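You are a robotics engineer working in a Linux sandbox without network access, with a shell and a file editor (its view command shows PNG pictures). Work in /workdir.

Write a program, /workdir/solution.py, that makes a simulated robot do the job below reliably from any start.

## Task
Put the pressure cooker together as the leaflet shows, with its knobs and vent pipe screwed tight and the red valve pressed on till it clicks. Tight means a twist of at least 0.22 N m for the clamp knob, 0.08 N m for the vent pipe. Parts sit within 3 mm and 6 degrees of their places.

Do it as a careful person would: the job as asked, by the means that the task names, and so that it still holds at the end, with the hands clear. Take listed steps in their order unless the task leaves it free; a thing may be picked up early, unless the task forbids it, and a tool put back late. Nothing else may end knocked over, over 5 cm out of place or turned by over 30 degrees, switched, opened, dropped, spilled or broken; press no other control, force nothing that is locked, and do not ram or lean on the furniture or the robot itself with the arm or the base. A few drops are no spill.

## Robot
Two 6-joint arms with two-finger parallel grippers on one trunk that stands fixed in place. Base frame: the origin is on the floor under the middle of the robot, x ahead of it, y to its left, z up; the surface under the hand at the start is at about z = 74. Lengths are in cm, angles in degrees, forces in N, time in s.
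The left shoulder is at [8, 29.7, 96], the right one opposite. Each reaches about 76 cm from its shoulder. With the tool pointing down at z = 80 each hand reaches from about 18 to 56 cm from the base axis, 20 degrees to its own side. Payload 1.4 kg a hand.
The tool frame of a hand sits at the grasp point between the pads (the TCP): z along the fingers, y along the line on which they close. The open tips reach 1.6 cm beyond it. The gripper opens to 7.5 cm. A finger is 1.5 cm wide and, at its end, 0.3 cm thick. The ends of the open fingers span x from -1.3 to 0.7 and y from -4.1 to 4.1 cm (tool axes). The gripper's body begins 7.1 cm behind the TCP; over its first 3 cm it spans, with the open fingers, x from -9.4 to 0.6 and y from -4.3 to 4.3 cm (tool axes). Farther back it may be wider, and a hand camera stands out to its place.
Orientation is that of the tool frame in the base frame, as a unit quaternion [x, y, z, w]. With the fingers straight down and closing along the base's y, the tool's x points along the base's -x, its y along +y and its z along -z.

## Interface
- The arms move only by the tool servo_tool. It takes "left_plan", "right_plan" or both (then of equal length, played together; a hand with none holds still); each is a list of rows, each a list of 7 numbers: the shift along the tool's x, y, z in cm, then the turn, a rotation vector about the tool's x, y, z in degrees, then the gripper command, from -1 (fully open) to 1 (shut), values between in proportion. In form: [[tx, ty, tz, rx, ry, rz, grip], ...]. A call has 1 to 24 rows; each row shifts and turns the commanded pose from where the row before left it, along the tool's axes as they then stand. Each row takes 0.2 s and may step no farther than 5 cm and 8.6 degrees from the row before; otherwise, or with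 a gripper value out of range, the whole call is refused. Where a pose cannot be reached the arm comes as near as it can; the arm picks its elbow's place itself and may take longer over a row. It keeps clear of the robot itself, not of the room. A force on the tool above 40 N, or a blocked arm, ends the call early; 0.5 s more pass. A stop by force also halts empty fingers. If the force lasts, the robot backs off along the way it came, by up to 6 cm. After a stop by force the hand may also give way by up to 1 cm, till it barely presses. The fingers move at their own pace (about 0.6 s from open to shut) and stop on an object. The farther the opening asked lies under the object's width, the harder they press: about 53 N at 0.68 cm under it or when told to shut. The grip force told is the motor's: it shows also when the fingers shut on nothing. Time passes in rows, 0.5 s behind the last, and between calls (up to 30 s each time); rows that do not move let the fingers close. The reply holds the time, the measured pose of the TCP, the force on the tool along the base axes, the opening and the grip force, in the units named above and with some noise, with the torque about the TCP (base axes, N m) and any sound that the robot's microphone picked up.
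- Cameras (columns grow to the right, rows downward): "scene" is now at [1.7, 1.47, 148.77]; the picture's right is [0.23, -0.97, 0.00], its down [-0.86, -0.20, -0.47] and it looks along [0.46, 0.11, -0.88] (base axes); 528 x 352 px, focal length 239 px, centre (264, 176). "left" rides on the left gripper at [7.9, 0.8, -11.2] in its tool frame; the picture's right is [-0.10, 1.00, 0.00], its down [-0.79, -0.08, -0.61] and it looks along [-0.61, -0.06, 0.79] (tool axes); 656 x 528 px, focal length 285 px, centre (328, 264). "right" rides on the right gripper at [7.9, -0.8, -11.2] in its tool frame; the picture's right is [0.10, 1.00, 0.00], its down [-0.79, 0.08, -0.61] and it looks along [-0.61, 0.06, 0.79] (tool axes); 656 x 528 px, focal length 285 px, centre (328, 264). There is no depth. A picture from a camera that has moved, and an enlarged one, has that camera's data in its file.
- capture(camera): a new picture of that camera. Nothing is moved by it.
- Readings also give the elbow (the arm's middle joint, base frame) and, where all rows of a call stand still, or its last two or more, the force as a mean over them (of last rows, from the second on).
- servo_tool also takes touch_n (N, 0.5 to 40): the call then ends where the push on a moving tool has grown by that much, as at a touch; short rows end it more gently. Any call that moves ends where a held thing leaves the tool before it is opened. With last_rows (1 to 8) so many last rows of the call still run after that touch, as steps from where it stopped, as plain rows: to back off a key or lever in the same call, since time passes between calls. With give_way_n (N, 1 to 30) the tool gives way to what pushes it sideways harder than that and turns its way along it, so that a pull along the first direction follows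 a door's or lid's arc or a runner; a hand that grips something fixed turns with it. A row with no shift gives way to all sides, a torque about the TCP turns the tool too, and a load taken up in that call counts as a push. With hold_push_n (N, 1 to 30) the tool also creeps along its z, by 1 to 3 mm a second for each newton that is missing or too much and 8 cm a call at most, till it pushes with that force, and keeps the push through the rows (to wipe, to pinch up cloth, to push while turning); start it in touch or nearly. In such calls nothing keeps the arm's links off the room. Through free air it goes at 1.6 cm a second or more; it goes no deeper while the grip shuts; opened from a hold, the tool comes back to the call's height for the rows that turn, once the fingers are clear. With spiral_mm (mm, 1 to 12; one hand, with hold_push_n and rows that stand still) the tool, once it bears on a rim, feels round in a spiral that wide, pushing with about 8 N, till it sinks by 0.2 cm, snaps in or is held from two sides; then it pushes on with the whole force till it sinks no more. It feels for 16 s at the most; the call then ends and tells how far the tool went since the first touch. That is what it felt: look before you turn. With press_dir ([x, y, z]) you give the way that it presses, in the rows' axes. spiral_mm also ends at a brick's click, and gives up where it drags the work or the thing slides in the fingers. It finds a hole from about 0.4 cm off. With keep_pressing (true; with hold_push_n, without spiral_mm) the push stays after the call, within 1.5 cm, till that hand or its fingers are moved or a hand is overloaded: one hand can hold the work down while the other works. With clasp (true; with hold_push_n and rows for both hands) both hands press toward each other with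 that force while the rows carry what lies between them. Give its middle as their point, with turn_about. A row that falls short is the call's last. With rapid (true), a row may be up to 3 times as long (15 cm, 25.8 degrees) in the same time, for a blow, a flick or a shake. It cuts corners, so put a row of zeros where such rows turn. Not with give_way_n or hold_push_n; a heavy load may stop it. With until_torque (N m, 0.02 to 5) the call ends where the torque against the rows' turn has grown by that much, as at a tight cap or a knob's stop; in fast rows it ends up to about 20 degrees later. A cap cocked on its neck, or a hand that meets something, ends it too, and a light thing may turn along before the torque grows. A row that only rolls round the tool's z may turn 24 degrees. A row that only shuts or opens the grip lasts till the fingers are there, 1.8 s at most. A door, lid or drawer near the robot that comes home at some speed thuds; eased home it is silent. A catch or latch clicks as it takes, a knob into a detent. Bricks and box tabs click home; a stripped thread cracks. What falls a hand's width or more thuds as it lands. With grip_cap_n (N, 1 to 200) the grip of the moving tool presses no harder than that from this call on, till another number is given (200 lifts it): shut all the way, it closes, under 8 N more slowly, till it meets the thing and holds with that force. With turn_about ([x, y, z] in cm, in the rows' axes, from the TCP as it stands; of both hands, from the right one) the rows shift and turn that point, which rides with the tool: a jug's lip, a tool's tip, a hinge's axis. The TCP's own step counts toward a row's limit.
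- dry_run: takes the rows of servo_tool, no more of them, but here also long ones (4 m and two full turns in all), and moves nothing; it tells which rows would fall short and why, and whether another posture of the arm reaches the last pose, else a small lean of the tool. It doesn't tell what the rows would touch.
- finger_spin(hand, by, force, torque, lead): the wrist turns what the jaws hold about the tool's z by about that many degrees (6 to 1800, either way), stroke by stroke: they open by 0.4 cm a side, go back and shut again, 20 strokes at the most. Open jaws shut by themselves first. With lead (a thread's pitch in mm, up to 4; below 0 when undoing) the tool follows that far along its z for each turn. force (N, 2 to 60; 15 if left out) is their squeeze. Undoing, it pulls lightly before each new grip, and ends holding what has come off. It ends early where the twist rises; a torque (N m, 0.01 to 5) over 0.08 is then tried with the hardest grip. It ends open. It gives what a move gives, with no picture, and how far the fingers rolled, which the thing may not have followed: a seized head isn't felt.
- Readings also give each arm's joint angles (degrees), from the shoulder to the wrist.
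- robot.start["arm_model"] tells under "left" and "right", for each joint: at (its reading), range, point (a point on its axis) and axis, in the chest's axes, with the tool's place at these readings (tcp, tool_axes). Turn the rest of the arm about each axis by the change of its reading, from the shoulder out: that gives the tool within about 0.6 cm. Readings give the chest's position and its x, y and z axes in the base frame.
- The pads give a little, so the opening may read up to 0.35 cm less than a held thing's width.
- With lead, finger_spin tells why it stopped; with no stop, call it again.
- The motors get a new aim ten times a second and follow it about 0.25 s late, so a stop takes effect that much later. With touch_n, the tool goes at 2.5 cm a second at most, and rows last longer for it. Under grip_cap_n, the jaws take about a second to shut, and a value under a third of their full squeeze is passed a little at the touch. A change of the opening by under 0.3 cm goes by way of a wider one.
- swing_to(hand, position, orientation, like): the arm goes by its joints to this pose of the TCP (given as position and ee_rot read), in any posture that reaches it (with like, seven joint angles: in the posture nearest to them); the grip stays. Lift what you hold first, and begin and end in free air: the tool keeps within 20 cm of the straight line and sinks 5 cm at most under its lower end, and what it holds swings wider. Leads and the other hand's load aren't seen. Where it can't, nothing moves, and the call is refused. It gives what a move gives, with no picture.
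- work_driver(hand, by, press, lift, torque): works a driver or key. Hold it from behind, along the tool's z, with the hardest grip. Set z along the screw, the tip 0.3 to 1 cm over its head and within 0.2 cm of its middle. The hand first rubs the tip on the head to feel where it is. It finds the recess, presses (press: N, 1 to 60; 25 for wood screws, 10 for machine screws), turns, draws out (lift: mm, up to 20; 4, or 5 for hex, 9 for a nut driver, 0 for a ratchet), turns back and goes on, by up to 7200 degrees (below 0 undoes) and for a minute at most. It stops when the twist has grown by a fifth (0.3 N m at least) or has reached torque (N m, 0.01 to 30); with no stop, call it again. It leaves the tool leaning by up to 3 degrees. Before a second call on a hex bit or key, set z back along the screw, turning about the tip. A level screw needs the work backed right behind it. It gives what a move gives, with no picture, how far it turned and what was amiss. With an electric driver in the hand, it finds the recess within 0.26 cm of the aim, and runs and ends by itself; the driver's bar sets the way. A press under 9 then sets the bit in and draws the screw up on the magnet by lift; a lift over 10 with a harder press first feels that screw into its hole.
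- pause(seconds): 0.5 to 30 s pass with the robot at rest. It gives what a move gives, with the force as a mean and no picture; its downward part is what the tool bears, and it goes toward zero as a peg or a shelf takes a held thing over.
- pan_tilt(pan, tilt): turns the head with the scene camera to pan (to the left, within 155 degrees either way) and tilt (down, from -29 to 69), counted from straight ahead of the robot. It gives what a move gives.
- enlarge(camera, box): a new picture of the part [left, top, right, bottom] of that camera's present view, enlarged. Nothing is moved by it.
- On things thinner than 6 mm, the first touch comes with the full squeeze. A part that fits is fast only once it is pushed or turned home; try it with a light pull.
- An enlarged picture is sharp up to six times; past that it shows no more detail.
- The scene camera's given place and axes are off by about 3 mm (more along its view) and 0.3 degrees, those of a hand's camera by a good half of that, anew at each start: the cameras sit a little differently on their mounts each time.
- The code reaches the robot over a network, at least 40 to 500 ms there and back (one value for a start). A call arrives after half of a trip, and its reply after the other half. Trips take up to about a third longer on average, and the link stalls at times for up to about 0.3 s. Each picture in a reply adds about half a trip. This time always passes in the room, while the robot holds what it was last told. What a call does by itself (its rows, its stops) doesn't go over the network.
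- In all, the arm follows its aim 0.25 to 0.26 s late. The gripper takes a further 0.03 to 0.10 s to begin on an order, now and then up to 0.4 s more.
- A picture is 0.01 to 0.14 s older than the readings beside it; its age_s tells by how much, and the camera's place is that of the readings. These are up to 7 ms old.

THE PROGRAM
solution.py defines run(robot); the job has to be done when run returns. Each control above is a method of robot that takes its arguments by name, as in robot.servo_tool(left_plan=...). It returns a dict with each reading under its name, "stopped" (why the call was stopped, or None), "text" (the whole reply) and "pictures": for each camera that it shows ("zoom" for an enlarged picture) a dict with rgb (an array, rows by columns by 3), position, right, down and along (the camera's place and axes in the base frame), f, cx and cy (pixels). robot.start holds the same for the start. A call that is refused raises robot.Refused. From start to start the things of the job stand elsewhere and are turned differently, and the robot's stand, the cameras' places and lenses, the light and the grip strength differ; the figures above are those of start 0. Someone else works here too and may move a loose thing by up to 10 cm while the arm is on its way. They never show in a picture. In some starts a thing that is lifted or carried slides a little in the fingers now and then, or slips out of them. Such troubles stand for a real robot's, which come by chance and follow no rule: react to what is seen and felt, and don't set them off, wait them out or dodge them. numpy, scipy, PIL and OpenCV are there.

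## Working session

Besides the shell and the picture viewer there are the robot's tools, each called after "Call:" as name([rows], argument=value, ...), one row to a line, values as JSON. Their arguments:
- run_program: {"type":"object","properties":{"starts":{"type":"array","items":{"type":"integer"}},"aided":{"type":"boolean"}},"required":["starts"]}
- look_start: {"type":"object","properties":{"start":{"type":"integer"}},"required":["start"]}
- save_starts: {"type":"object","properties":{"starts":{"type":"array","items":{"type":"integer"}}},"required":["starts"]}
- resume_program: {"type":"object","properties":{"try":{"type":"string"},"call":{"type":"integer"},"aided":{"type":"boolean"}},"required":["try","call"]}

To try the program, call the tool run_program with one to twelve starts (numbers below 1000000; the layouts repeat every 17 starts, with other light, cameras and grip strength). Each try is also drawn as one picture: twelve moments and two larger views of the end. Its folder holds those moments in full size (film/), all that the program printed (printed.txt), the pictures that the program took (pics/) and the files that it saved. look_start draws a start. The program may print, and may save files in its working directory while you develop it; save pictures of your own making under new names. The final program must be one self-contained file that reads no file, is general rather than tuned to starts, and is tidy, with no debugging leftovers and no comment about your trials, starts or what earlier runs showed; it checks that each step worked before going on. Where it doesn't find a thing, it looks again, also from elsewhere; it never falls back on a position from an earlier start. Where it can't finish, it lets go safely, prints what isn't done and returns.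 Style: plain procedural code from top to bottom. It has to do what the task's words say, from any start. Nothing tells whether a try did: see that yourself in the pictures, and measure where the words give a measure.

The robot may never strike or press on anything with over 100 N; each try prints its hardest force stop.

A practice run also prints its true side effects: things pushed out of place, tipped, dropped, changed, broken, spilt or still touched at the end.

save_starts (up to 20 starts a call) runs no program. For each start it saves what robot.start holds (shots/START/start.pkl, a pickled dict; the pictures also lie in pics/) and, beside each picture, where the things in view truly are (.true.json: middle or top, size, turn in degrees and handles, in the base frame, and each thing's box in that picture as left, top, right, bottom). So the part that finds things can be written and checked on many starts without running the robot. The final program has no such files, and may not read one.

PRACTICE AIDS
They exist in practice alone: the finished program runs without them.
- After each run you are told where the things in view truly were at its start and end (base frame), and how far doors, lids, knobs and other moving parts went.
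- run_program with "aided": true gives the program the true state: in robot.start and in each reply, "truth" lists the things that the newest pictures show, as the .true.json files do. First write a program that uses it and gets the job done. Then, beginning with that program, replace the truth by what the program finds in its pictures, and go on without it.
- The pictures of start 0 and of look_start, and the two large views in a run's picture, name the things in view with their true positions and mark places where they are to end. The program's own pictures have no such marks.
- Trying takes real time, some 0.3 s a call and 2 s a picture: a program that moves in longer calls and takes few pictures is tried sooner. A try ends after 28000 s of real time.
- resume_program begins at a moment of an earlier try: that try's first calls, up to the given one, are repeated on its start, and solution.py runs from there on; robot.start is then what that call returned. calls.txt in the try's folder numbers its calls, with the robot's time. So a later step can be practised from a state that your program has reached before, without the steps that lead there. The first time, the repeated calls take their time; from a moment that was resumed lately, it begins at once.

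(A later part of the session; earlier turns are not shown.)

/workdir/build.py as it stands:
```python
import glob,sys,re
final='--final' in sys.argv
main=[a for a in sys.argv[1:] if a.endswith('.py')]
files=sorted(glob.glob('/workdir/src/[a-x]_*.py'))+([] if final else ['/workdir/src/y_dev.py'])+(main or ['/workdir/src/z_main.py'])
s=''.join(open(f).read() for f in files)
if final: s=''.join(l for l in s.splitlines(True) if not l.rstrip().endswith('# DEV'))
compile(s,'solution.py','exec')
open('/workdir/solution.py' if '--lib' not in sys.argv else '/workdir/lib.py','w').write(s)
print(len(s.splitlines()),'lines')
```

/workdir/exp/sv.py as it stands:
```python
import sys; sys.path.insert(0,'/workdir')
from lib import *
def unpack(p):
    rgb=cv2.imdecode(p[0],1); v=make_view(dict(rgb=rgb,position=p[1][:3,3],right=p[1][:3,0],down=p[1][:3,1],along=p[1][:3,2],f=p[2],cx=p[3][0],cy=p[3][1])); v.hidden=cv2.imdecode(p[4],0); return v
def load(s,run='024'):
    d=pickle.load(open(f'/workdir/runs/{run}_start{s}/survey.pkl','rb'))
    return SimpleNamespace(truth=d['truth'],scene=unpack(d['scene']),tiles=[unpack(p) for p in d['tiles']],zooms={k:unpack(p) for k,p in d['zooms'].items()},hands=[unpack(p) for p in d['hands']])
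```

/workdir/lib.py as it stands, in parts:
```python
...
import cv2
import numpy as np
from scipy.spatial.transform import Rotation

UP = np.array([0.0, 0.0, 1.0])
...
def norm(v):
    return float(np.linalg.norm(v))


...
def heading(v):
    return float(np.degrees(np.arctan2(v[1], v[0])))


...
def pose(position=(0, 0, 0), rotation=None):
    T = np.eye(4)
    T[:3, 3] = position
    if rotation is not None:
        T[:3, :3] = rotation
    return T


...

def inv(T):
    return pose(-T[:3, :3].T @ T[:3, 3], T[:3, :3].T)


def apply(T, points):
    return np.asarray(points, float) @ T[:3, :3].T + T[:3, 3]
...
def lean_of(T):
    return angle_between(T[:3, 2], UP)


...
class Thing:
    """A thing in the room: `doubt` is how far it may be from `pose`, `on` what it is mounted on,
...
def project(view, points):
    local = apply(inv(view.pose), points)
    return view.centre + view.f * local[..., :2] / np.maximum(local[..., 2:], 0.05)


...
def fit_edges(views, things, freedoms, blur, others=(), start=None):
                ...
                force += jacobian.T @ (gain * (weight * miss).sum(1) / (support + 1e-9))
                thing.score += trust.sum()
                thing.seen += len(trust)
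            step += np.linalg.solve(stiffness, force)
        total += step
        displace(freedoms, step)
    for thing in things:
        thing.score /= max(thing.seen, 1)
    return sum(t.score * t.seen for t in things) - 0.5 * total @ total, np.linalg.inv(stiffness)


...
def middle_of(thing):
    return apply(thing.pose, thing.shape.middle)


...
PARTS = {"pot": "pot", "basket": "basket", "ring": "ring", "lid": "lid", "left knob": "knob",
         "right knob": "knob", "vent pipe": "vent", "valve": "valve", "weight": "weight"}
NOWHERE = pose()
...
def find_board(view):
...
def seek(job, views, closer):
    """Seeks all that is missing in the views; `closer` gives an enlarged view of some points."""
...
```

Call:
run_program(starts=[4,0], aided=true)

```text
start 4: the program crashed; ended at 15 s after 11 calls; force stops 0; side effects: none; picture: runs/025_start4/film.png
truly, at the start (base frame, cm): pressure cooker pot middle [51.5, 5.1, 81.5], turned -90.0 degrees; steamer basket middle [40.5, -16.9, 79.1], turned -90.0 degrees; sealing ring middle [57.0, -28.9, 76.4], turned -90.0 degrees; pressure cooker lid middle [56.0, 33.6, 77.9], turned -90.0 degrees; pressure weight middle [30.7, 20.6, 75.4], turned -55.0 degrees; clamp knob middle [35.8, 43.3, 76.5], turned -54.0 degrees; clamp knob middle [33.3, 37.7, 76.5], turned -52.0 degrees; vent pipe middle [31.0, 30.3, 76.0], turned -118.0 degrees; safety valve middle [30.1, 1.2, 75.0], turned -110.0 degrees; draining board middle [49.5, 3.1, 75.0], turned -90.0 degrees
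truly, at the end (base frame, cm): pressure cooker pot middle [51.5, 5.1, 81.5], turned -90.0 degrees; steamer basket middle [40.5, -16.9, 79.1], turned -90.0 degrees; sealing ring middle [57.0, -28.9, 76.4], turned -90.0 degrees; pressure cooker lid middle [56.0, 33.6, 77.9], turned -90.0 degrees; pressure weight middle [30.7, 20.6, 75.4], turned -55.0 degrees; clamp knob middle [35.8, 43.3, 76.5], turned -54.0 degrees; clamp knob middle [33.3, 37.7, 76.5], turned -52.0 degrees; vent pipe middle [31.0, 30.3, 76.0], turned -118.0 degrees; safety valve middle [30.1, 1.2, 75.0], turned -110.0 degrees; serving tray middle [-1.4, 85.6, 75.0], turned 0.0 degrees
  s = (x.conj() * x).real
solution.py:1006: RuntimeWarning: overflow encountered in matmul
  rider.pose = change @ rider.pose
solution.py:80: RuntimeWarning: invalid value encountered in matmul
  return np.asarray(points, float) @ T[:3, :3].T + T[:3, 3]
solution.py:90: RuntimeWarning: invalid value encountered in matmul
  return pose(about + R @ (T[:3, 3] - about), R @ T[:3, :3])
Traceback (most recent call last):
  File "solution.py", line 2044, in run
    get_bearings(job)
    ~~~~~~~~~~~~^^^^^
  File "solution.py", line 1215, in get_bearings
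    views = survey(job, [])
  File "solution.py", line 1186, in survey
    seek(job, views, lambda points: scene_view(job, points))
    ~~~~^^^^^^^^^^^^^^^^^^^^^^^^^^^^^^^^^^^^^^^^^^^^^^^^^^^^
  File "solution.py", line 1152, in seek
    thing.found = find_large(job, views, closer, thing)
                  ~~~~~~~~~~^^^^^^^^^^^^^^^^^^^^^^^^^^^
  File "solution.py", line 1050, in find_large
    best_of(job, close, thing, [turned(thing.pose, a * UP) for a in range(-90, 90, 6)], spreads, (7, 4, 2.5))
    ~~~~~~~^^^^^^^^^^^^^^^^^^^^^^^^^^^^^^^^^^^^^^^^^^^^^^^^^^^^^^^^^^^^^^^^^^^^^^^^^^^^^^^^^^^^^^^^^^^^^^^^^^
  File "solution.py", line 1020, in best_of
    fit_edges(views, group, [freedom(group, *spreads, about=middle_of(thing))], blur, others)
    ~~~~~~~~~^^^^^^^^^^^^^^^^^^^^^^^^^^^^^^^^^^^^^^^^^^^^^^^^^^^^^^^^^^^^^^^^^^^^^^^^^^^^^^^^
  File "solution.py", line 476, in fit_edges
    terms += [edge_term(view, thing, [*things, *others], freedoms, spread) for thing in things]
              ~~~~~~~~~^^^^^^^^^^^^^^^^^^^^^^^^^^^^^^^^^^^^^^^^^^^^^^^^^^^
  File "solution.py", line 439, in edge_term
    points, ways = visible_edges(view, thing, things, max(5.0, spread))
                   ~~~~~~~~~~~~~^^^^^^^^^^^^^^^^^^^^^^^^^^^^^^^^^^^^^^^
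  File "solution.py", line 380, in visible_edges
    points, steps = outline(thing.shape, apply(inv(thing.pose), eye), spacing)
                    ~~~~~~~^^^^^^^^^^^^^^^^^^^^^^^^^^^^^^^^^^^^^^^^^^^^^^^^^^^
  File "solution.py", line 327, in outline
    count = int(np.clip(6.3 * radius / spacing, 16, 200))
ValueError: cannot convert float NaN to integer

start 0: the program crashed; ended at 17 s after 11 calls; force stops 0; side effects: none; picture: runs/025_start0/film.png
truly, at the start (base frame, cm): pressure cooker pot middle [51.5, 5.1, 81.5], turned -90.0 degrees; steamer basket middle [40.5, -16.9, 79.1], turned -90.0 degrees; sealing ring middle [57.0, -28.9, 76.4], turned -90.0 degrees; pressure cooker lid middle [63.6, 38.0, 77.9], turned -141.0 degrees; pressure weight middle [43.5, 49.9, 75.4], turned 179.0 degrees; clamp knob middle [40.0, 34.2, 76.5], turned 130.0 degrees; clamp knob middle [34.2, 27.3, 76.5], turned -5.0 degrees; vent pipe middle [31.2, 34.6, 76.0], turned -17.0 degrees; safety valve middle [44.4, 38.3, 76.1], turned 61.0 degrees; draining board middle [49.5, 3.1, 75.0], turned -90.0 degrees
truly, at the end (base frame, cm): pressure cooker pot middle [51.5, 5.1, 81.5], turned -90.0 degrees; steamer basket middle [40.5, -16.9, 79.1], turned -90.0 degrees; sealing ring middle [57.0, -28.9, 76.4], turned -90.0 degrees; pressure cooker lid middle [63.6, 38.0, 77.9], turned -141.0 degrees; pressure weight middle [43.5, 49.9, 75.4], turned 179.0 degrees; clamp knob middle [40.0, 34.2, 76.5], turned 130.0 degrees; clamp knob middle [34.2, 27.3, 76.5], turned -5.0 degrees; vent pipe middle [31.2, 34.6, 76.0], turned -17.0 degrees; safety valve middle [44.4, 38.3, 76.1], turned 61.0 degrees; serving tray middle [-1.4, 85.6, 75.0],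 turned 0.0 degrees
  s = (x.conj() * x).real
solution.py:1006: RuntimeWarning: overflow encountered in matmul
  rider.pose = change @ rider.pose
solution.py:80: RuntimeWarning: invalid value encountered in matmul
  return np.asarray(points, float) @ T[:3, :3].T + T[:3, 3]
solution.py:90: RuntimeWarning: invalid value encountered in matmul
  return pose(about + R @ (T[:3, 3] - about), R @ T[:3, :3])
Traceback (most recent call last):
  File "solution.py", line 2044, in run
    get_bearings(job)
    ~~~~~~~~~~~~^^^^^
  File "solution.py", line 1215, in get_bearings
    views = survey(job, [])
  File "solution.py", line 1186, in survey
    seek(job, views, lambda points: scene_view(job, points))
    ~~~~^^^^^^^^^^^^^^^^^^^^^^^^^^^^^^^^^^^^^^^^^^^^^^^^^^^^
  File "solution.py", line 1152, in seek
    thing.found = find_large(job, views, closer, thing)
                  ~~~~~~~~~~^^^^^^^^^^^^^^^^^^^^^^^^^^^
  File "solution.py", line 1050, in find_large
    best_of(job, close, thing, [turned(thing.pose, a * UP) for a in range(-90, 90, 6)], spreads, (7, 4, 2.5))
    ~~~~~~~^^^^^^^^^^^^^^^^^^^^^^^^^^^^^^^^^^^^^^^^^^^^^^^^^^^^^^^^^^^^^^^^^^^^^^^^^^^^^^^^^^^^^^^^^^^^^^^^^^
  File "solution.py", line 1020, in best_of
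    fit_edges(views, group, [freedom(group, *spreads, about=middle_of(thing))], blur, others)
    ~~~~~~~~~^^^^^^^^^^^^^^^^^^^^^^^^^^^^^^^^^^^^^^^^^^^^^^^^^^^^^^^^^^^^^^^^^^^^^^^^^^^^^^^^
  File "solution.py", line 476, in fit_edges
    terms += [edge_term(view, thing, [*things, *others], freedoms, spread) for thing in things]
              ~~~~~~~~~^^^^^^^^^^^^^^^^^^^^^^^^^^^^^^^^^^^^^^^^^^^^^^^^^^^
  File "solution.py", line 439, in edge_term
    points, ways = visible_edges(view, thing, things, max(5.0, spread))
                   ~~~~~~~~~~~~~^^^^^^^^^^^^^^^^^^^^^^^^^^^^^^^^^^^^^^^
  File "solution.py", line 380, in visible_edges
    points, steps = outline(thing.shape, apply(inv(thing.pose), eye), spacing)
                    ~~~~~~~^^^^^^^^^^^^^^^^^^^^^^^^^^^^^^^^^^^^^^^^^^^^^^^^^^^
  File "solution.py", line 327, in outline
    count = int(np.clip(6.3 * radius / spacing, 16, 200))
ValueError: cannot convert float NaN to integer
```

```bash
cd /workdir; python3 - <<'E'
p='src/a_geom.py'; s=open(p).read()
s=s.replace('''def inv(T):
    return pose(-T[:3, :3].T @ T[:3, 3], T[:3, :3].T)


''','')
s=s.replace("import numpy as np\nfrom scipy","import numpy as np\nfrom numpy.linalg import inv\nfrom scipy")
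open(p,'w').write(s)
for p in ('src/c_vision.py','src/e_look.py'):
    s=open(p).read().replace('np.linalg.inv(','inv('); open(p,'w').write(s)
E
python3 build.py --lib; python3 build.py
cat > exp/t_find.py <<'E'
import sys; sys.path.insert(0,'/workdir/exp')
from sv import *
import lib
lib.dev_note=lambda job,*w: print('  ',*w) if 'V' in os.environ else None
for s in map(int,sys.argv[1:]):
    d=load(s); t0=time.time()
    job=SimpleNamespace(things={}); board=find_board(d.scene); board.found=True
    job.things={"board": board, **{name: Thing(kind, NOWHERE) for name, kind in PARTS.items()}}
    def closer(points):
        c=np.mean(points,0); return min(d.zooms.values(),key=lambda v: norm(project(v,c)-v.size/2)/v.f)
    seek(job,d.tiles,closer)
    print(s,round(time.time()-t0),' '.join(f"{n}:"+(f"{middle_of(t)[0]:.1f},{middle_of(t)[1]:.1f}/{lean_of(t.pose):.0f}y{heading(t.pose[:3,0]):.0f}" if t.found else 'MISSING') for n,t in job.things.items()))
E
python3 exp/t_find.py 0 4
```

```text
2058 lines
2058 lines
0 16 board:49.3,3.0/0y0 pot:51.6,5.0/0y-0 basket:40.6,-17.0/0y-0 ring:57.2,-29.1/0y-0 lid:MISSING left knob:40.1,34.1/1y0 right knob:34.3,27.1/1y0 vent pipe:31.3,34.5/1y-0 valve:44.4,38.2/0y0 weight:MISSING
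4 11 board:48.7,2.7/0y0 pot:51.1,4.6/0y0 basket:40.1,-17.5/1y-0 ring:56.4,-29.4/0y0 lid:55.3,33.1/0y0 left knob:32.8,37.3/1y0 right knob:35.2,43.0/1y0 vent pipe:30.5,29.9/1y-0 valve:29.5,0.7/0y-0 weight:30.1,20.2/1y-0
```

Call:
run_program(starts=[4,0], aided=true)

```text
start 4: the program ran to its end; ended at 356 s after 258 calls; force stops 0; side effects: none; picture: runs/026_start4/film.png
truly, at the start (base frame, cm): pressure cooker pot middle [51.5, 5.1, 81.5], turned -90.0 degrees; steamer basket middle [40.5, -16.9, 79.1], turned -90.0 degrees; sealing ring middle [57.0, -28.9, 76.4], turned -90.0 degrees; pressure cooker lid middle [56.0, 33.6, 77.9], turned -90.0 degrees; pressure weight middle [30.7, 20.6, 75.4], turned -55.0 degrees; clamp knob middle [35.8, 43.3, 76.5], turned -54.0 degrees; clamp knob middle [33.3, 37.7, 76.5], turned -52.0 degrees; vent pipe middle [31.0, 30.3, 76.0], turned -118.0 degrees; safety valve middle [30.1, 1.2, 75.0], turned -110.0 degrees; draining board middle [49.5, 3.1, 75.0], turned -90.0 degrees
truly, at the end (base frame, cm): pressure cooker pot middle [43.1, 10.1, 81.5], turned -99.0 degrees; steamer basket middle [43.4, 9.8, 79.6], turned -77.0 degrees; sealing ring middle [50.4, 9.5, 82.7], turned -115.0 degrees; pressure cooker lid middle [56.0, 33.6, 77.9], turned -90.0 degrees; pressure weight middle [30.7, 20.6, 75.4], turned -55.0 degrees; clamp knob middle [35.8, 43.3, 76.5], turned -54.0 degrees; clamp knob middle [33.3, 37.7, 76.5], turned -52.0 degrees; vent pipe middle [31.0, 30.3, 76.0], turned -118.0 degrees; safety valve middle [30.1, 1.2, 75.0], turned -110.0 degrees; serving tray middle [-1.4, 85.6, 75.0], turned 0.0 degrees
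should be.
[213 303s] travel [40.55  9.56 88.75] via 0 lack 0.0
[217 308s] travel [ 12.    55.01 101.  ] via 0 lack 0.0
[223 314s] travel [ 42.  22. 102.] via 0 lack 0.0
[225 322s] look OK 2 hand [-0.15 -0.18 -0.1 ] [-0.24 -0.04 -0.04] board:0.84/190 basket:0.76/112 lid:0.72/230 valve:0.82/40
[227 322s] travel [ 40.  42. 102.] via 0 lack 0.0
[229 325s] look OK 2 hand [0.07 0.06 0.21] [-0.72  0.2  -0.34] board:0.84/104 basket:0.73/14 lid:0.73/250 knob:0.84/15
[231 325s] travel [ 50.  14. 102.] via 0 lack 0.0
[233 329s] look OK 2 hand [-0.35  0.36 -0.02] [ 0.16 -0.42  0.21] board:0.83/143 basket:0.77/143
[235 329s] travel [ 34.   8. 102.] via 0 lack 0.0
[237 331s] look OK 2 hand [ 0.16  0.16 -0.09] [-0.06 -0.49 -0.57] board:0.85/167 basket:0.78/117 lid:0.72/225 valve:0.79/29
[239 331s] travel [ 12.    55.01 101.  ] via 0 lack 0.0
[240 337s] travel [ 42. -22. 102.] via 0 lack 0.0
[242 340s] look OK 2 hand [0.07 0.05 0.07] [-0.02 -0.17 -0.05] board:0.86/171 basket:0.83/69 lid:0.70/59 knob:0.87/8 knob:0.84/16 valve:0.84/41 weight:0.75/19
[244 340s] travel [ 40. -42. 102.] via 0 lack 0.0
[246 343s] look OK 2 hand [ 0.01 -0.15 -0.01] [-0.07 -0.04 -0.29] board:0.87/97
[248 343s] travel [ 50. -14. 102.] via 0 lack 0.0
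[250 347s] look OK 2 hand [-0.23  0.09 -0.1 ] [-0.2  -0.    0.12] board:0.85/130 basket:0.80/77 lid:0.76/83 knob:0.86/26 knob:0.84/23 vent:0.80/20 valve:0.82/33 weight:0.69/26
[252 347s] travel [ 34.  -8. 102.] via 0 lack 0.0
[254 350s] look OK 2 hand [-0.03  0.03 -0.01] [-0.13 -0.09 -0.21] board:0.87/163 basket:0.84/48 lid:0.71/46 knob:0.83/27 knob:0.83/26 vent:0.83/24 valve:0.81/29 weight:0.84/35
[256 350s] travel [ 12.   -54.99 101.  ] via 0 lack 0.0
[257 356s] SURVEY board:49.1,2.7,75.2 pot:42.9,9.6,75.2y-7 ring:MISSING lid:55.5,33.0,75.4y0 left knob:32.8,37.2,75.2 right knob:35.3,42.9,75.2 vent pipe:30.6,29.9,74.0 valve:29.7,0.7,74.0 weight:30.2,20.2,74.0
Stopped: the ring or the pot is nowhere to be seen. Not done: ring laid in, lid put on, left knob put on, right knob put on, knobs tightened, vent pipe put on, vent pipe tightened, valve pressed on, weight put on.
FINAL [('pot', [43.1, 10.1, 81.5], -99.0, 0), ('basket', [43.4, 9.8, 79.6], -77.0, 0), ('ring', [50.4, 9.5, 82.7], -115.0, 59), ('lid', [56.0, 33.6, 77.9], -90.0, 0), ('weight', [30.7, 20.6, 75.4], -55.0, 0), ('knob', [35.8, 43.3, 76.5], -54.0, 0), ('knob', [33.3, 37.7, 76.5], -52.0, 0), ('pipe', [31.0, 30.3, 76.0], -118.0, 0), ('valve', [30.1, 1.2, 75.0], -110.0, 0)] real 518 cpu 102

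start 0: the program ran to its end; ended at 539 s after 283 calls; force stops 0; side effects: none; picture: runs/026_start0/film.png
truly, at the start (base frame, cm): pressure cooker pot middle [51.5, 5.1, 81.5], turned -90.0 degrees; steamer basket middle [40.5, -16.9, 79.1], turned -90.0 degrees; sealing ring middle [57.0, -28.9, 76.4], turned -90.0 degrees; pressure cooker lid middle [63.6, 38.0, 77.9], turned -141.0 degrees; pressure weight middle [43.5, 49.9, 75.4], turned 179.0 degrees; clamp knob middle [40.0, 34.2, 76.5], turned 130.0 degrees; clamp knob middle [34.2, 27.3, 76.5], turned -5.0 degrees; vent pipe middle [31.2, 34.6, 76.0], turned -17.0 degrees; safety valve middle [44.4, 38.3, 76.1], turned 61.0 degrees; draining board middle [49.5, 3.1, 75.0], turned -90.0 degrees
truly, at the end (base frame, cm): pressure cooker pot middle [50.9, 5.2, 81.5], turned -89.0 degrees; steamer basket middle [40.5, -16.9, 79.1], turned -90.0 degrees; sealing ring middle [57.0, -28.9, 76.4], turned -90.0 degrees; pressure cooker lid middle [63.6, 38.0, 77.9], turned -141.0 degrees; pressure weight middle [43.5, 49.9, 75.4], turned 179.0 degrees; clamp knob middle [40.0, 34.2, 76.5], turned 131.0 degrees; clamp knob middle [34.2, 27.3, 76.5], turned -5.0 degrees; vent pipe middle [31.2, 34.6, 76.0], turned -17.0 degrees; safety valve middle [44.4, 38.3, 76.1], turned 61.0 degrees; serving tray middle [-1.4, 85.6, 75.0], turned 0.0 degrees
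-179 left knob:34.4,27.2,75.2 right knob:40.2,34.2,75.2 vent pipe:31.4,34.6,74.0 valve:44.6,38.3,75.2 weight:43.6,48.5,75.4/90
[249 474s] === CHECKPOINT 249
[249 474s] pot [50.96  5.16 75.27] goal [47.34  6.07 75.27]
[250 476s] travel [47.56  6.01 88.45] via 91 lack 0.0
[253 484s] look OK 3 hand [-0.04  0.02 -0.03] [0.13 0.02 0.14] board:0.80/86 pot:0.78/328(0.31) basket:0.82/163 ring:0.80/111 lid:0.56/206
[253 484s] travel [47.77  5.99 86.45] via 0 lack 0.0
[255 486s] look OK 2 hand [ 0.04 -0.06  0.1 ] [-0.26 -0.13 -0.12] board:0.80/62 pot:0.77/320 basket:0.84/142 ring:0.81/95 lid:0.56/189
[261 493s] look OK 12 hand [-0.03 -0.05 -0.05] [ 0.07  0.04 -0.01] board:0.77/125 pot:0.69/444(3.22) basket:0.82/244 ring:0.84/122 lid:0.65/347
[261 493s]   TRUTH pot [50.9, 5.2, 81.5] yaw -89.0 tilt 0 | mine [50.97  5.21 81.55] -84.5 0.6
[263 501s] travel [ 12.    54.99 100.99] via 0 lack 0.0
[267 506s] SURVEY board:49.7,3.1,75.2 pot:51.0,5.2,75.3y1 basket:40.7,-17.0,75.0 ring:57.2,-29.1,75.8 lid:51.2,5.1,83.6y-179 left knob:34.4,27.2,75.2 right knob:40.2,34.2,75.2 vent pipe:31.4,34.6,74.0 valve:44.6,38.3,75.2 weight:43.6,48.5,75.4/90
[267 506s] === CHECKPOINT 267
[267 506s] pot [50.96  5.17 75.27] goal [47.34  6.07 75.27]
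[268 509s] travel [47.56  6.01 88.45] via 91 lack 0.0
[271 516s] look OK 3 hand [-0.03 -0.02  0.04] [-0.04 -0.13  0.06] board:0.81/85 pot:0.78/329(0.30) basket:0.82/164 ring:0.80/114 lid:0.53/207
[271 516s] travel [47.77  5.99 86.45] via 0 lack 0.0
[273 517s] look OK 2 hand [ 0.02 -0.02  0.07] [-0.01 -0.05 -0.11] board:0.77/65 pot:0.76/329 basket:0.84/149 ring:0.79/101 lid:0.54/193
[279 525s] look OK 12 hand [-0.    0.02 -0.07] [0.09 0.11 0.08] board:0.79/118 pot:0.70/425(3.19) basket:0.83/238 ring:0.81/106 lid:0.68/337
[279 525s]   TRUTH pot [50.9, 5.2, 81.5] yaw -89.0 tilt 0 | mine [50.98  5.23 81.54] -80.8 0.6
Stopped: it would not work. Not done: basket put in, ring laid in, lid put on, left knob put on, right knob put on, knobs tightened, vent pipe put on, vent pipe tightened, valve pressed on, weight put on.
[281 533s] travel [ 12.    54.99 100.99] via 0 lack 0.0
FINAL [('pot', [50.9, 5.2, 81.5], -89.0, 0), ('basket', [40.5, -16.9, 79.1], -90.0, 0), ('ring', [57.0, -28.9, 76.4], -90.0, 0), ('lid', [63.6, 38.0, 77.9], -141.0, 0), ('weight', [43.5, 49.9, 75.4], 179.0, 90), ('knob', [40.0, 34.2, 76.5], 131.0, 0), ('knob', [34.2, 27.3, 76.5], -5.0, 0), ('pipe', [31.2, 34.6, 76.0], -17.0, 0), ('valve', [44.4, 38.3, 76.1], 61.0, 0)] real 637 cpu 164
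```

```bash
cd /workdir; cut -c1-260 runs/026_start4/printed.txt | head -120
```

```text
[0 0s] travel [ 12.    55.01 101.  ] via 0 lack 0.0
[1 4s] travel [ 12.   -54.99 101.  ] via 0 lack 0.0
[12 9s] cand [29.2  0.7] valve 21 0.84/53 tilt 1 margin 7
[13 9s] cand [35.8 43.7] knob 27 0.85/66 tilt 0 margin 7 | weight 7 0.55/74 tilt 178 margin 0
[14 9s] cand [33.  37.7] knob 28 0.86/67 tilt 1 margin 9 | weight 2 0.49/52 tilt 84 margin 2
[15 9s] cand [ 48.2 -45.3] vent 2 0.49/48 tilt 92 margin 1
[16 9s] cand [30.2 20.1] knob 17 0.72/62 tilt 27 margin 1 | weight 34 0.84/87 tilt 1 margin 15
[17 9s] cand [29.8 29.1] vent 22 0.87/53 tilt 1 margin 14
[17 9s] SURVEY board:48.8,2.7,75.2 pot:51.1,4.6,75.2y0 basket:40.1,-17.5,75.1 ring:56.4,-29.4,76.2 lid:55.3,33.1,75.5y0 left knob:32.8,37.3,75.2 right knob:35.2,43.0,75.2 vent pipe:30.4,29.9,74.0 valve:29.5,0.7,74.0 weight:30.1,20.2,74.0
[17 9s] travel [ 42.  22. 102.] via 0 lack 0.0
[19 31s] look OK 3 hand [-0.97 -0.43 -0.17] [-1.24  1.53  3.93] board:0.81/160 pot:0.83/225 basket:0.85/133 ring:0.80/117 lid:0.73/272 valve:0.79/37
[19 31s] travel [ 12.    55.01 101.  ] via 0 lack 0.0
[20 37s] travel [ 42. -22. 102.] via 0 lack 0.0
[22 40s] look OK 3 hand [-0.67 -0.75 -0.49] [-0.62  1.22  1.14] board:0.82/152 pot:0.79/179 basket:0.84/165 ring:0.83/263 lid:0.78/80 knob:0.85/29 knob:0.85/25 vent:0.80/26 valve:0.77/36 weight:0.84/38
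[22 40s] travel [ 12.   -54.99 101.  ] via 0 lack 0.0
[26 45s] SURVEY board:49.1,2.7,75.2 pot:51.1,4.6,75.2y0 basket:40.1,-17.4,75.1 ring:56.5,-29.3,76.2 lid:55.4,33.1,75.5y0 left knob:32.8,37.2,75.2 right knob:35.3,42.9,75.2 vent pipe:30.6,29.9,74.0 valve:29.7,0.7,74.0 weight:30.2,20.2,74.0
[26 45s] === CHECKPOINT 26
[26 45s] pot [51.1   4.64 75.2 ] goal [47.71  6.69 75.2 ]
[27 48s] travel [48.11  6.45 88.38] via 91 lack 0.0
[30 55s] look OK 12 hand [ 0.12  0.14 -0.45] [ 0.37  0.12 -0.15] board:0.81/70 pot:0.77/388 basket:0.84/138 ring:0.82/107
[30 55s] travel [48.05  6.48 86.4 ] via 0 lack 0.0
[32 60s] look OK 4 hand [0.1  0.1  0.05] [-0.03 -0.15  0.2 ] board:0.81/49 pot:0.78/392 basket:0.84/119 ring:0.83/107
[38 69s] look OK 2 hand [0.04 0.12 0.03] [ 0.17 -0.04  0.16] board:0.83/151 pot:0.81/617(0.43) basket:0.81/218 ring:0.79/95 lid:0.71/197 valve:0.75/36
[38 69s]   TRUTH pot [48.5, 7.1, 81.5] yaw -91.0 tilt 0 | mine [48.07  6.65 81.54] -90.7 0.0
[40 73s] travel [ 12.    55.01 101.  ] via 0 lack 0.0
[44 78s] SURVEY board:49.1,2.7,75.2 pot:48.1,6.6,75.3y-1 basket:40.1,-17.4,75.1 ring:56.5,-29.3,76.2 lid:55.4,33.1,75.5y0 left knob:32.8,37.2,75.2 right knob:35.3,42.9,75.2 vent pipe:30.6,29.9,74.0 valve:29.7,0.7,74.0 weight:30.2,20.2,74.0
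[44 78s] === CHECKPOINT 44
[44 78s] pot [48.07  6.65 75.27] goal [48.07  6.65 75.27]
[44 78s] plan basket right 0.86 0.87 lean 35.0 yaw 22 to 44 best there 0.87
[45 82s] travel [ 39.57 -17.61  87.55] via 0 lack 0.0
[47 85s] look OK 2 hand [ 0.05  0.08 -0.03] [-0.25  0.17  0.05] board:0.83/90 pot:0.84/224(0.20) basket:0.81/263(0.23) ring:0.84/299(0.15) lid:0.74/22
[49 88s] look OK 2 hand [0.02 0.02 0.03] [0.04 0.02 0.11] board:0.83/87 pot:0.83/187 basket:0.75/323 ring:0.84/283 lid:0.74/25
[52 92s] look OK 2 hand [-0.02  0.04  0.03] [-0.08  0.01  0.01] board:0.81/87 pot:0.81/154 basket:0.76/269 ring:0.83/248 lid:0.75/24
[52 92s]   TRUTH basket [40.5, -16.9, 79.1] yaw -90.0 tilt 0 | mine [ 39.87 -17.27  79.1 ] -90.0 0.4
[54 95s] picked basket gap 2.08
[55 95s] look OK 2 hand [-0.   -0.02 -0.06] [-0.01  0.27 -0.08] board:0.77/81 pot:0.83/205 basket:0.76/256(0.12) ring:0.84/233 lid:0.71/25
[55 95s] hold [-0.48 -0.21  7.39] lean 35.2
[55 95s] travel [47.7   6.28 94.16] via 97 lack 0.0
[58 99s] look OK 2 hand [-0.2  -0.07 -0.39] [-0.4   0.29  0.26] board:0.85/116 pot:0.83/325(0.22) basket:0.73/364(0.44) lid:0.73/190 knob:0.83/44 knob:0.84/37
[58 99s] line_up basket 10.0 miss [-0.08 -0.34  0.24] [-1.   -0.19 -0.  ]
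[62 103s] look OK 2 hand [ 0.04 -0.05 -0.01] [-0.14 -0.07 -0.05] board:0.86/104 pot:0.83/323 basket:0.72/361 lid:0.73/174 knob:0.84/42 knob:0.85/38
[62 103s] line_up basket 10.0 miss [ 0.18 -0.04  0.06] [-0.21 -0.41 -0.  ]
[68 108s] look OK 2 hand [ 0.05 -0.    0.07] [-0.01  0.05  0.03] board:0.85/117 pot:0.83/340 basket:0.72/366 lid:0.74/180 knob:0.84/42 knob:0.85/38
[68 108s] line_up basket 10.0 miss [-0.2  -0.19 -0.27] [-0.42  0.45  0.  ]
[73 112s] look OK 2 hand [ 0.03 -0.12 -0.1 ] [-0.17  0.16  0.03] board:0.86/109 pot:0.84/329 basket:0.72/363(0.18) lid:0.71/185 knob:0.87/41 knob:0.85/37
[73 112s] line_up basket 10.0 miss [ 0.03 -0.15 -0.21] [-0.42 -0.14 -0.  ]
[79 118s] look OK 2 hand [-0.04 -0.01 -0.02] [ 0.04 -0.08  0.01] board:0.86/108 pot:0.83/322 basket:0.73/361 lid:0.73/173 knob:0.85/41 knob:0.81/37
[79 118s] line_up basket 10.0 miss [ 0.04 -0.04  0.09] [-0.04 -0.24 -0.  ]
[79 118s] line_up basket 1.5 miss [ 0.04 -0.04  8.59] [-0.04 -0.24 -0.  ]
[83 124s] look OK 2 hand [0.04 0.12 0.05] [-0.14  0.23  0.07] board:0.85/48 pot:0.80/617 basket:0.84/157 lid:0.76/140 knob:0.86/23 knob:0.84/38
[83 124s] line_up basket 1.5 miss [0.05 0.05 0.01] [-0.1   0.34  0.  ]
[84 128s] lowered basket [ 0.07 -0.05  0.27] [ 0.5  0.1 -0.8]
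[88 130s] look OK 2 hand [-0.1   0.03  0.2 ] [-0.15 -0.14 -0.24] board:0.79/71 pot:0.68/608 basket:0.84/220(0.12) lid:0.71/190 knob:0.86/26 knob:0.82/37
[88 130s] mounted basket True [ 0.13 -0.03  0.45] True
[88 130s]   TRUTH pot [48.5, 7.1, 81.5] yaw -91.0 tilt 0 | mine [48.08  6.62 81.54] -90.7 0.0
[88 130s]   TRUTH basket [48.5, 7.0, 79.6] yaw -68.0 tilt 0 | mine [47.93  6.66 79.64] -68.6 0.4
[88 130s] DONE basket put in
[90 134s] travel [ 12.   -54.99 101.  ] via 0 lack 0.0
[95 141s] SURVEY board:49.1,2.7,75.2 pot:48.1,6.6,75.3y-1 ring:56.4,-29.3,76.1 lid:55.4,33.1,75.5y0 left knob:32.8,37.2,75.2 right knob:35.3,42.9,75.2 vent pipe:30.6,29.9,74.0 valve:29.7,0.7,74.0 weight:30.2,20.2,74.0
[95 141s] === CHECKPOINT 95
[95 141s] pot [48.08  6.62 75.27] goal [48.08  6.62 75.27]
[95 141s] plan ring right 0.99 0.28 lean 15.0 yaw 0 to -31 best there 0.31
[96 145s] travel [ 56.09 -37.51  82.68] via 0 lack 0.0
[98 149s] look OK 2 hand [0.33 0.21 0.39] [ 0.24 -0.42  0.06] board:0.85/76 ring:0.83/409(0.14)
[103 154s] look OK 2 hand [ 0.01  0.01 -0.02] [-0.03  0.01  0.05] board:0.84/68 ring:0.82/401
[106 157s] look OK 2 hand [ 0.02 -0.01  0.05] [ 0.04 -0.05  0.03] board:0.83/63 ring:0.81/337
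[106 157s]   TRUTH ring [57.0, -28.9, 76.4] yaw -90.0 tilt 0 | mine [ 56.46 -29.34  76.42] -90.0 0.7
[108 160s] picked ring gap 0.78
[109 160s] look OK 2 hand [-0.04 -0.07 -0.03] [0.   0.1  0.04] board:0.83/83 ring:0.81/319(0.11)
[109 160s] hold [-0.38 -8.25  1.77] lean 15.0
[109 160s] travel [43.55 -0.28 88.62] via 100 lack 0.0
[112 165s] look OK 2 hand [-0.15 -0.17  0.2 ] [0.23 0.01 0.68] board:0.82/127 pot:0.77/539(0.10) basket:0.84/204(0.10) ring:0.81/515(0.33)
[112 165s] line_up ring 1.1 miss [-0.32  0.07  1.57] [ 0.1  -0.34 -0.  ]
[118 170s] look OK 2 hand [ 0.02 -0.03 -0.05] [0.03 0.11 0.14] board:0.82/121 pot:0.74/416 basket:0.84/222 ring:0.82/510
[118 170s] line_up ring 1.1 miss [ 0.03  0.02 -0.13] [-0.09  0.02  0.  ]
[119 173s] lowered ring [0.08 0.23 0.02] [1.7 1.  1.2]
[123 176s] look OK 2 hand [0.06 0.09 0.07] [ 0.02 -0.14 -0.09] board:0.83/136 pot:0.77/484(0.14) basket:0.83/234(0.14) ring:0.84/649(0.29)
[123 176s] mounted ring True [0.15 0.23 1.63] False
[123 176s]   TRUTH pot [48.5, 7.1, 81.5] yaw -91.0 tilt 0 | mine [48.36  6.56 81.54] -88.9 0.0
[123 176s]   TRUTH ring [48.8, 7.2, 85.3] yaw -121.0 tilt 1 | mine [48.34  6.71 85.38] -119.9 1.6
[125 179s] travel [ 12.   -54.99 101.  ] via 0 lack 0.0
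[130 185s] SURVEY board:49.1,2.7,75.2 pot:48.1,6.6,75.3y-2 ring:48.4,6.7,85.0 lid:55.4,33.1,75.5y0 left knob:32.8,37.2,75.2 right knob:35.3,42.9,75.2 vent pipe:30.6,29.9,74.0 valve:29.7,0.7,74.0 weight:30.2,20.2,74.0
[130 185s] === CHECKPOINT 130
[130 185s] pot [48.1   6.58 75.26] goal [48.1   6.58 75.26]
[130 185s] plan ring left 0.0 0.33 lean 10.0 yaw -135 to -47 best there 0.35
[130 185s] plan ring right 0.03 0.25 lean 45.0 yaw 68 to 43 best there 0.26
[131 202s] travel [55.67  3.02 91.54] via 0 lack 0.0
[134 210s] look OK 2 hand [ 0.15 -0.04  0.06] [-0.36  0.48 -0.18] board:0.68/74 pot:0.78/122 basket:0.81/164 ring:0.84/300(0.17) lid:0.78/40(0.23) knob:0.84/22 knob:0.81/25 vent:0.87/6
[138 214s] look OK 2 hand [ 0.1  -0.08 -0.02] [ 0.08  0.28 -0.11] board:0.86/40 pot:0.64/194 basket:0.79/111 ring:0.83/290
[140 217s] look OK 3 hand [ 0.19 -0.01 -0.02] [-0.32 -0.03  0.16] board:0.86/45 pot:0.63/205 basket:0.58/14 ring:0.76/213(0.24)
[141 218s]   TRUTH ring [48.8, 7.2, 85.3] yaw -121.0 tilt 1 | mine [48.56  6.8  85.24] -119.9 1.0
[143 220s] picked ring gap 0.69
[144 220s] look OK 2 hand [ 0.1  -0.06 -0.17] [-0.14  0.6   0.17] board:0.82/43 pot:0.71/288 basket:0.83/110 ring:0.82/285 lid:0.81/9
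[144 220s] hold [8.28 0.43 1.24] lean 45.5
[144 220s] travel [53.51  0.11 87.97] via 97 lack 0.0
[147 224s] look OK 2 hand [-0.08 -0.17  0.08] [ 0.54 -0.35  0.72] board:0.85/92 pot:0.66/686 basket:0.80/243 ring:0.84/603(0.16) lid:0.70/150
[147 224s] line_up ring 1.1 miss [-0.06 -0.13  1.22] [ 0.91 -0.89 -0.02]
[150 226s] look OK 2 hand [ 0.03 -0.09  0.04] [-0.1  -0.05  0.16] board:0.85/95 pot:0.64/654 basket:0.80/173 ring:0.83/591(0.16) lid:0.70/147
[150 226s] line_up ring 1.1 miss [ 0.04 -0.09  0.17] [ 0.16 -0.02 -0.  ]
[151 228s] lowered ring [0.16 0.65 0.43] [-0.3 -1.1  3.1]
[154 229s] look OK 2 hand [ 0.13 -0.09 -0.02] [-0.63  0.38 -0.46] board:0.85/90 pot:0.69/672 basket:0.84/202 ring:0.84/593(0.22) lid:0.70/148
[154 229s] line_up ring 1.1 miss [-0.01 -0.05  0.64] [-0.65  0.02  0.02]
[160 234s] look OK 2 hand [0.19 0.18 0.01] [-0.13  0.39 -0.37] board:0.84/96 pot:0.72/634 basket:0.81/166 ring:0.81/577 lid:0.70/147
[160 234s] line_up ring 1.1 miss [ 0.    0.1  -0.08] [-0.31 -0.28  0.01]
[161 236s] call 3 [54.04  0.68 86.63] F [-0.4 -0.9 -1.6] T [-0.03 -0.02  0.  ] gap 0.69 stopped in row 3 (right hand): the force on the tool changed by as much as was asked; the commanded pose now lies on the row's line, as far along as the tool got ["stopped 
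[162 238s] call 2 [54.09  0.72 86.64] F [-0.4 -0.6  0.6] T [-0.02 -0.04  0.01] gap 0.69 stopped in row 2 (right hand): the force on the tool changed by as much as was asked; the commanded pose now lies on the row's line, as far along as the tool got ["stopped 
[162 238s] lowered ring [0.44 0.82 1.42] [-0.4 -0.6  0.6]
[165 239s] look OK 2 hand [ 0.19  0.03 -0.1 ] [-0.16  0.33  0.01] board:0.84/92 pot:0.75/649 basket:0.81/189 ring:0.79/588(0.19) lid:0.69/147
[165 239s] line_up ring 1.1 miss [-0.01  0.14  0.34] [-0.25 -0.37  0.01]
[171 243s] look OK 2 hand [0.14 0.09 0.04] [-0.09  0.3   0.06] board:0.83/97 pot:0.73/637 basket:0.80/169 ring:0.80/575 lid:0.69/147
[171 243s] line_up ring 1.1 miss [-0.02  0.06 -0.09] [-0.1   0.29  0.  ]
[172 246s] call 3 [54.38  0.61 86.62] F [-1.8 -0.4  0.2] T [ 0.01 -0.01  0.02] gap 0.69 stopped in row 3 (right hand): the force on the tool changed by as much as was asked; the commanded pose now lies on the row's line, as far along as the tool got ["stopped 
[173 247s] call 2 [54.34  0.7  86.6 ] F [-1.6 -1.8 -1. ] T [-0.02 -0.05 -0.01] gap 0.69 stopped in row 2 (right hand): the force on the tool changed by as much as was asked; the commanded pose now lies on the row's line, as far along as the tool got ["stopped 
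[173 247s] lowered ring [0.32 0.88 1.06] [-1.6 -1.8 -1. ]
[176 248s] look OK 2 hand [0.2  0.01 0.05] [-0.1   0.17  0.09] board:0.84/90 pot:0.74/670 basket:0.80/191 ring:0.80/588(0.20) lid:0.70/147
[176 248s] line_up ring 1.1 miss [0.16 0.04 0.49] [ 0.05  0.18 -0.  ]
[180 251s] look OK 2 hand [ 0.12 -0.05  0.02] [-0.03  0.17  0.05] board:0.83/96 pot:0.75/645 basket:0.82/169 ring:0.80/578(0.12) lid:0.69/147
[180 251s] line_up ring 1.1 miss [ 0.07 -0.07  0.04] [-0.22  0.21  0.  ]
[181 253s] call 3 [54.11  0.29 86.67] F [-1.7 -0.9 -1. ] T [ 0.03 -0.04 -0.01] gap 0.69 stopped in row 3 (right hand): the force on the tool changed by as much as was asked; the commanded pose now lies on the row's line, as far along as the tool got ["stopped 
[182 254s] call 2 [54.07  0.32 86.66] F [-1.1  0.1 -0.9] T [-0.03 -0.05  0.  ] gap 0.69 stopped in row 2 (right hand): the force on the tool changed by as much as was asked; the commanded pose now lies on the row's line, as far along as the tool got ["stopped 
```

```bash
cd /workdir; cut -c1-300 runs/026_start0/printed.txt | head -48; ls runs/026_start0 runs/026_start0/looks | head -30
```

```text
[0 0s] travel [ 12.    54.99 100.99] via 0 lack 0.0
[1 3s] travel [ 12.   -55.01 100.99] via 0 lack 0.0
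[12 8s] cand [40.6 34.4] knob 30 0.85/73 tilt 1 margin 12 | weight 6 0.53/80 tilt 179 margin 3
[13 8s] cand [34.6 27.4] knob 31 0.86/76 tilt 1 margin 14 | weight 7 0.53/82 tilt 179 margin 4
[14 8s] cand [44.6 38.4] valve 21 0.82/58 tilt 0 margin 6
[15 8s] cand [30.8 34. ] vent 24 0.82/63 tilt 1 margin 13
[16 8s] cand [68.2 40.2] knob 14 0.71/55 tilt 44 margin 6 | weight 3 0.50/56 tilt 91 margin 0
[17 8s] cand [65.8 39.2] knob 14 0.66/66 tilt 5 margin 0 | weight 9 0.58/68 tilt 169 margin 2
[18 8s] cand [27.4 60.6] knob 1 0.46/60 tilt 49 margin 4 | weight -1 0.44/102 tilt 93 margin -2
[19 8s] cand [27.4 -2.6] knob -16 0.24/76 tilt 95 margin -14 | weight -17 0.22/76 tilt 88 margin -16
[19 8s] SURVEY board:49.4,3.0,75.2 pot:51.6,5.0,75.2y0 basket:40.6,-17.0,75.0 ring:57.1,-29.0,75.8 lid:51.6,5.1,83.6y-179 left knob:34.3,27.1,75.2 right knob:40.1,34.0,75.2 vent pipe:31.3,34.4,74.0 valve:44.4,38.2,75.2 weight:MISSING
[19 8s] travel [ 42.  22. 102.] via 0 lack 0.0
[21 36s] look OK 2 hand [-0.06 -0.02  0.  ] [-0.48  0.71  3.06] board:0.58/164 pot:0.84/164 basket:0.86/134 ring:0.82/117 lid:0.67/145
[21 36s] travel [ 12.    54.99 100.99] via 0 lack 0.0
[22 40s] travel [ 42. -22. 102.] via 0 lack 0.0
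[24 44s] look OK 4 hand [-0.   -0.5  -0.82] [-2.55  2.68  0.84] board:0.79/159 pot:0.84/133 basket:0.84/172 ring:0.84/257 lid:0.67/101 knob:0.88/31 knob:0.83/28 valve:0.86/13
[24 44s] travel [ 12.   -55.01 100.99] via 0 lack 0.0
[29 49s] cand [68.54 40.47] knob 12 0.69/50 tilt 44 margin 6 | weight 7 0.54/71 tilt 89 margin 0
[30 49s] cand [66.14 39.47] knob 16 0.73/58 tilt 47 margin 3 | weight 7 0.54/81 tilt 11 margin 0
[31 49s] cand [27.74 61.47] knob 2 0.48/60 tilt 49 margin 5 | weight -1 0.44/102 tilt 102 margin -2
[32 49s] cand [43.54 50.87] knob 13 0.63/76 tilt 75 margin 0 | weight 32 0.84/83 tilt 90 margin 20
[32 49s] SURVEY board:49.7,3.1,75.2 pot:51.7,5.0,75.2y-0 basket:40.7,-17.0,75.0 ring:57.2,-29.1,75.8 lid:51.7,5.1,83.6y-179 left knob:34.4,27.2,75.2 right knob:40.2,34.2,75.2 vent pipe:31.4,34.6,74.0 valve:44.6,38.3,75.2 weight:43.6,48.5,75.4/90
[32 49s] === CHECKPOINT 32
[32 49s] pot [51.72  5.   75.2 ] goal [47.34  6.07 75.2 ]
[33 66s] travel [48.32  5.83 88.38] via 91 lack 0.0
[36 73s] look OK 3 hand [-0.14  0.11 -0.17] [ 0.26 -0.03  0.18] board:0.77/75 pot:0.78/284(0.23) basket:0.83/156 ring:0.84/112 lid:0.61/273
[36 73s] travel [48.21  5.9  86.41] via 0 lack 0.0
[38 75s] look OK 3 hand [-0.09 -0.06  0.04] [ 0.07 -0.25  0.04] board:0.78/56 pot:0.75/300(0.27) basket:0.85/144 ring:0.81/109 lid:0.64/287
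[44 84s] look OK 12 hand [ 0.36 -0.04  0.02] [ 0.26  0.81 -0.63] board:0.74/118 pot:0.69/411(3.62) basket:0.82/242 ring:0.82/110 lid:0.56/344
[44 84s]   TRUTH pot [51.1, 5.2, 81.5] yaw -89.0 tilt 0 | mine [51.55  5.15 81.56] -80.9 0.0
[46 97s] travel [ 12.    54.99 100.99] via 0 lack 0.0
[50 102s] SURVEY board:49.7,3.1,75.2 pot:51.2,5.1,75.3y1 basket:40.7,-17.0,75.0 ring:57.2,-29.1,75.8 lid:51.7,5.1,83.6y-179 left knob:34.4,27.2,75.2 right knob:40.2,34.2,75.2 vent pipe:31.4,34.6,74.0 valve:44.6,38.3,75.2 weight:43.6,48.5,75.4/90
[50 102s] === CHECKPOINT 50
[50 102s] pot [51.22  5.11 75.28] goal [47.34  6.07 75.28]
[51 106s] travel [47.82  5.95 88.46] via 91 lack 0.0
[54 112s] look OK 12 hand [ 0.19 -0.06 -0.02] [ 0.24  0.61 -0.34] board:0.77/83 pot:0.78/302(0.31) basket:0.81/161 ring:0.83/109 lid:0.59/261
[54 112s] travel [48.09  5.92 86.47] via 0 lack 0.0
[56 119s] look OK 12 hand [-0.    0.01 -0.04] [ 0.13  0.05 -0.22] board:0.73/59 pot:0.79/304 basket:0.83/143 ring:0.79/95 lid:0.64/240
[62 132s] look FAIL 12 hand [ 0.19 -0.05  0.07] [ 0.14  0.38 -0.3 ] board:0.67/120 pot:0.33/573(1.67) basket:0.80/237 ring:0.81/134 lid:0.59/470
[62 132s]   TRUTH pot [50.9, 5.2, 81.5] yaw -89.0 tilt 0 | mine [47.94  5.88 81.59] -90.1 0.4
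[64 143s] travel [ 12.    54.99 100.99] via 0 lack 0.0
[69 148s] SURVEY board:49.7,3.1,75.2 pot:51.2,5.1,75.2y1 basket:40.7,-17.0,75.0 ring:57.2,-29.1,75.8 lid:51.2,5.1,83.6y-179 left knob:34.4,27.2,75.2 right knob:40.2,34.2,75.2 vent pipe:31.4,34.6,74.0 valve:44.6,38.3,75.2 weight:43.6,48.5,75.4/90
[69 148s] === CHECKPOINT 69
[69 148s] pot [51.16  5.09 75.2 ] goal [47.34  6.07 75.2 ]
[70 154s] travel [47.77  5.96 88.38] via 91 lack 0.0
[73 161s] look OK 3 hand [-0.18  0.12 -0.12] [-0.01 -0.24  0.42] board:0.81/84 pot:0.79/289(0.21) basket:0.83/161 ring:0.82/112 lid:0.61/261
[73 161s] travel [47.69  6.   86.41] via 0 lack 0.0
[75 163s] look OK 4 hand [-0.01  0.02  0.13] [ 0.13 -0.38  0.2 ] board:0.78/63 pot:0.74/300(0.27) basket:0.84/144 ring:0.80/99 lid:0.62/261
runs/026_start0:
calls.txt
cp_105.pkl
cp_123.pkl
cp_141.pkl
cp_159.pkl
cp_177.pkl
cp_195.pkl
cp_213.pkl
cp_231.pkl
cp_249.pkl
cp_267.pkl
cp_32.pkl
cp_50.pkl
cp_69.pkl
cp_87.pkl
film
film.png
looks
pics
printed.txt
solution.py

runs/026_start0/looks:
0019_cands.jpg
0019_survey.jpg
0021_left.jpg
0024_right.jpg
0032_cands.jpg
0032_survey.jpg
```

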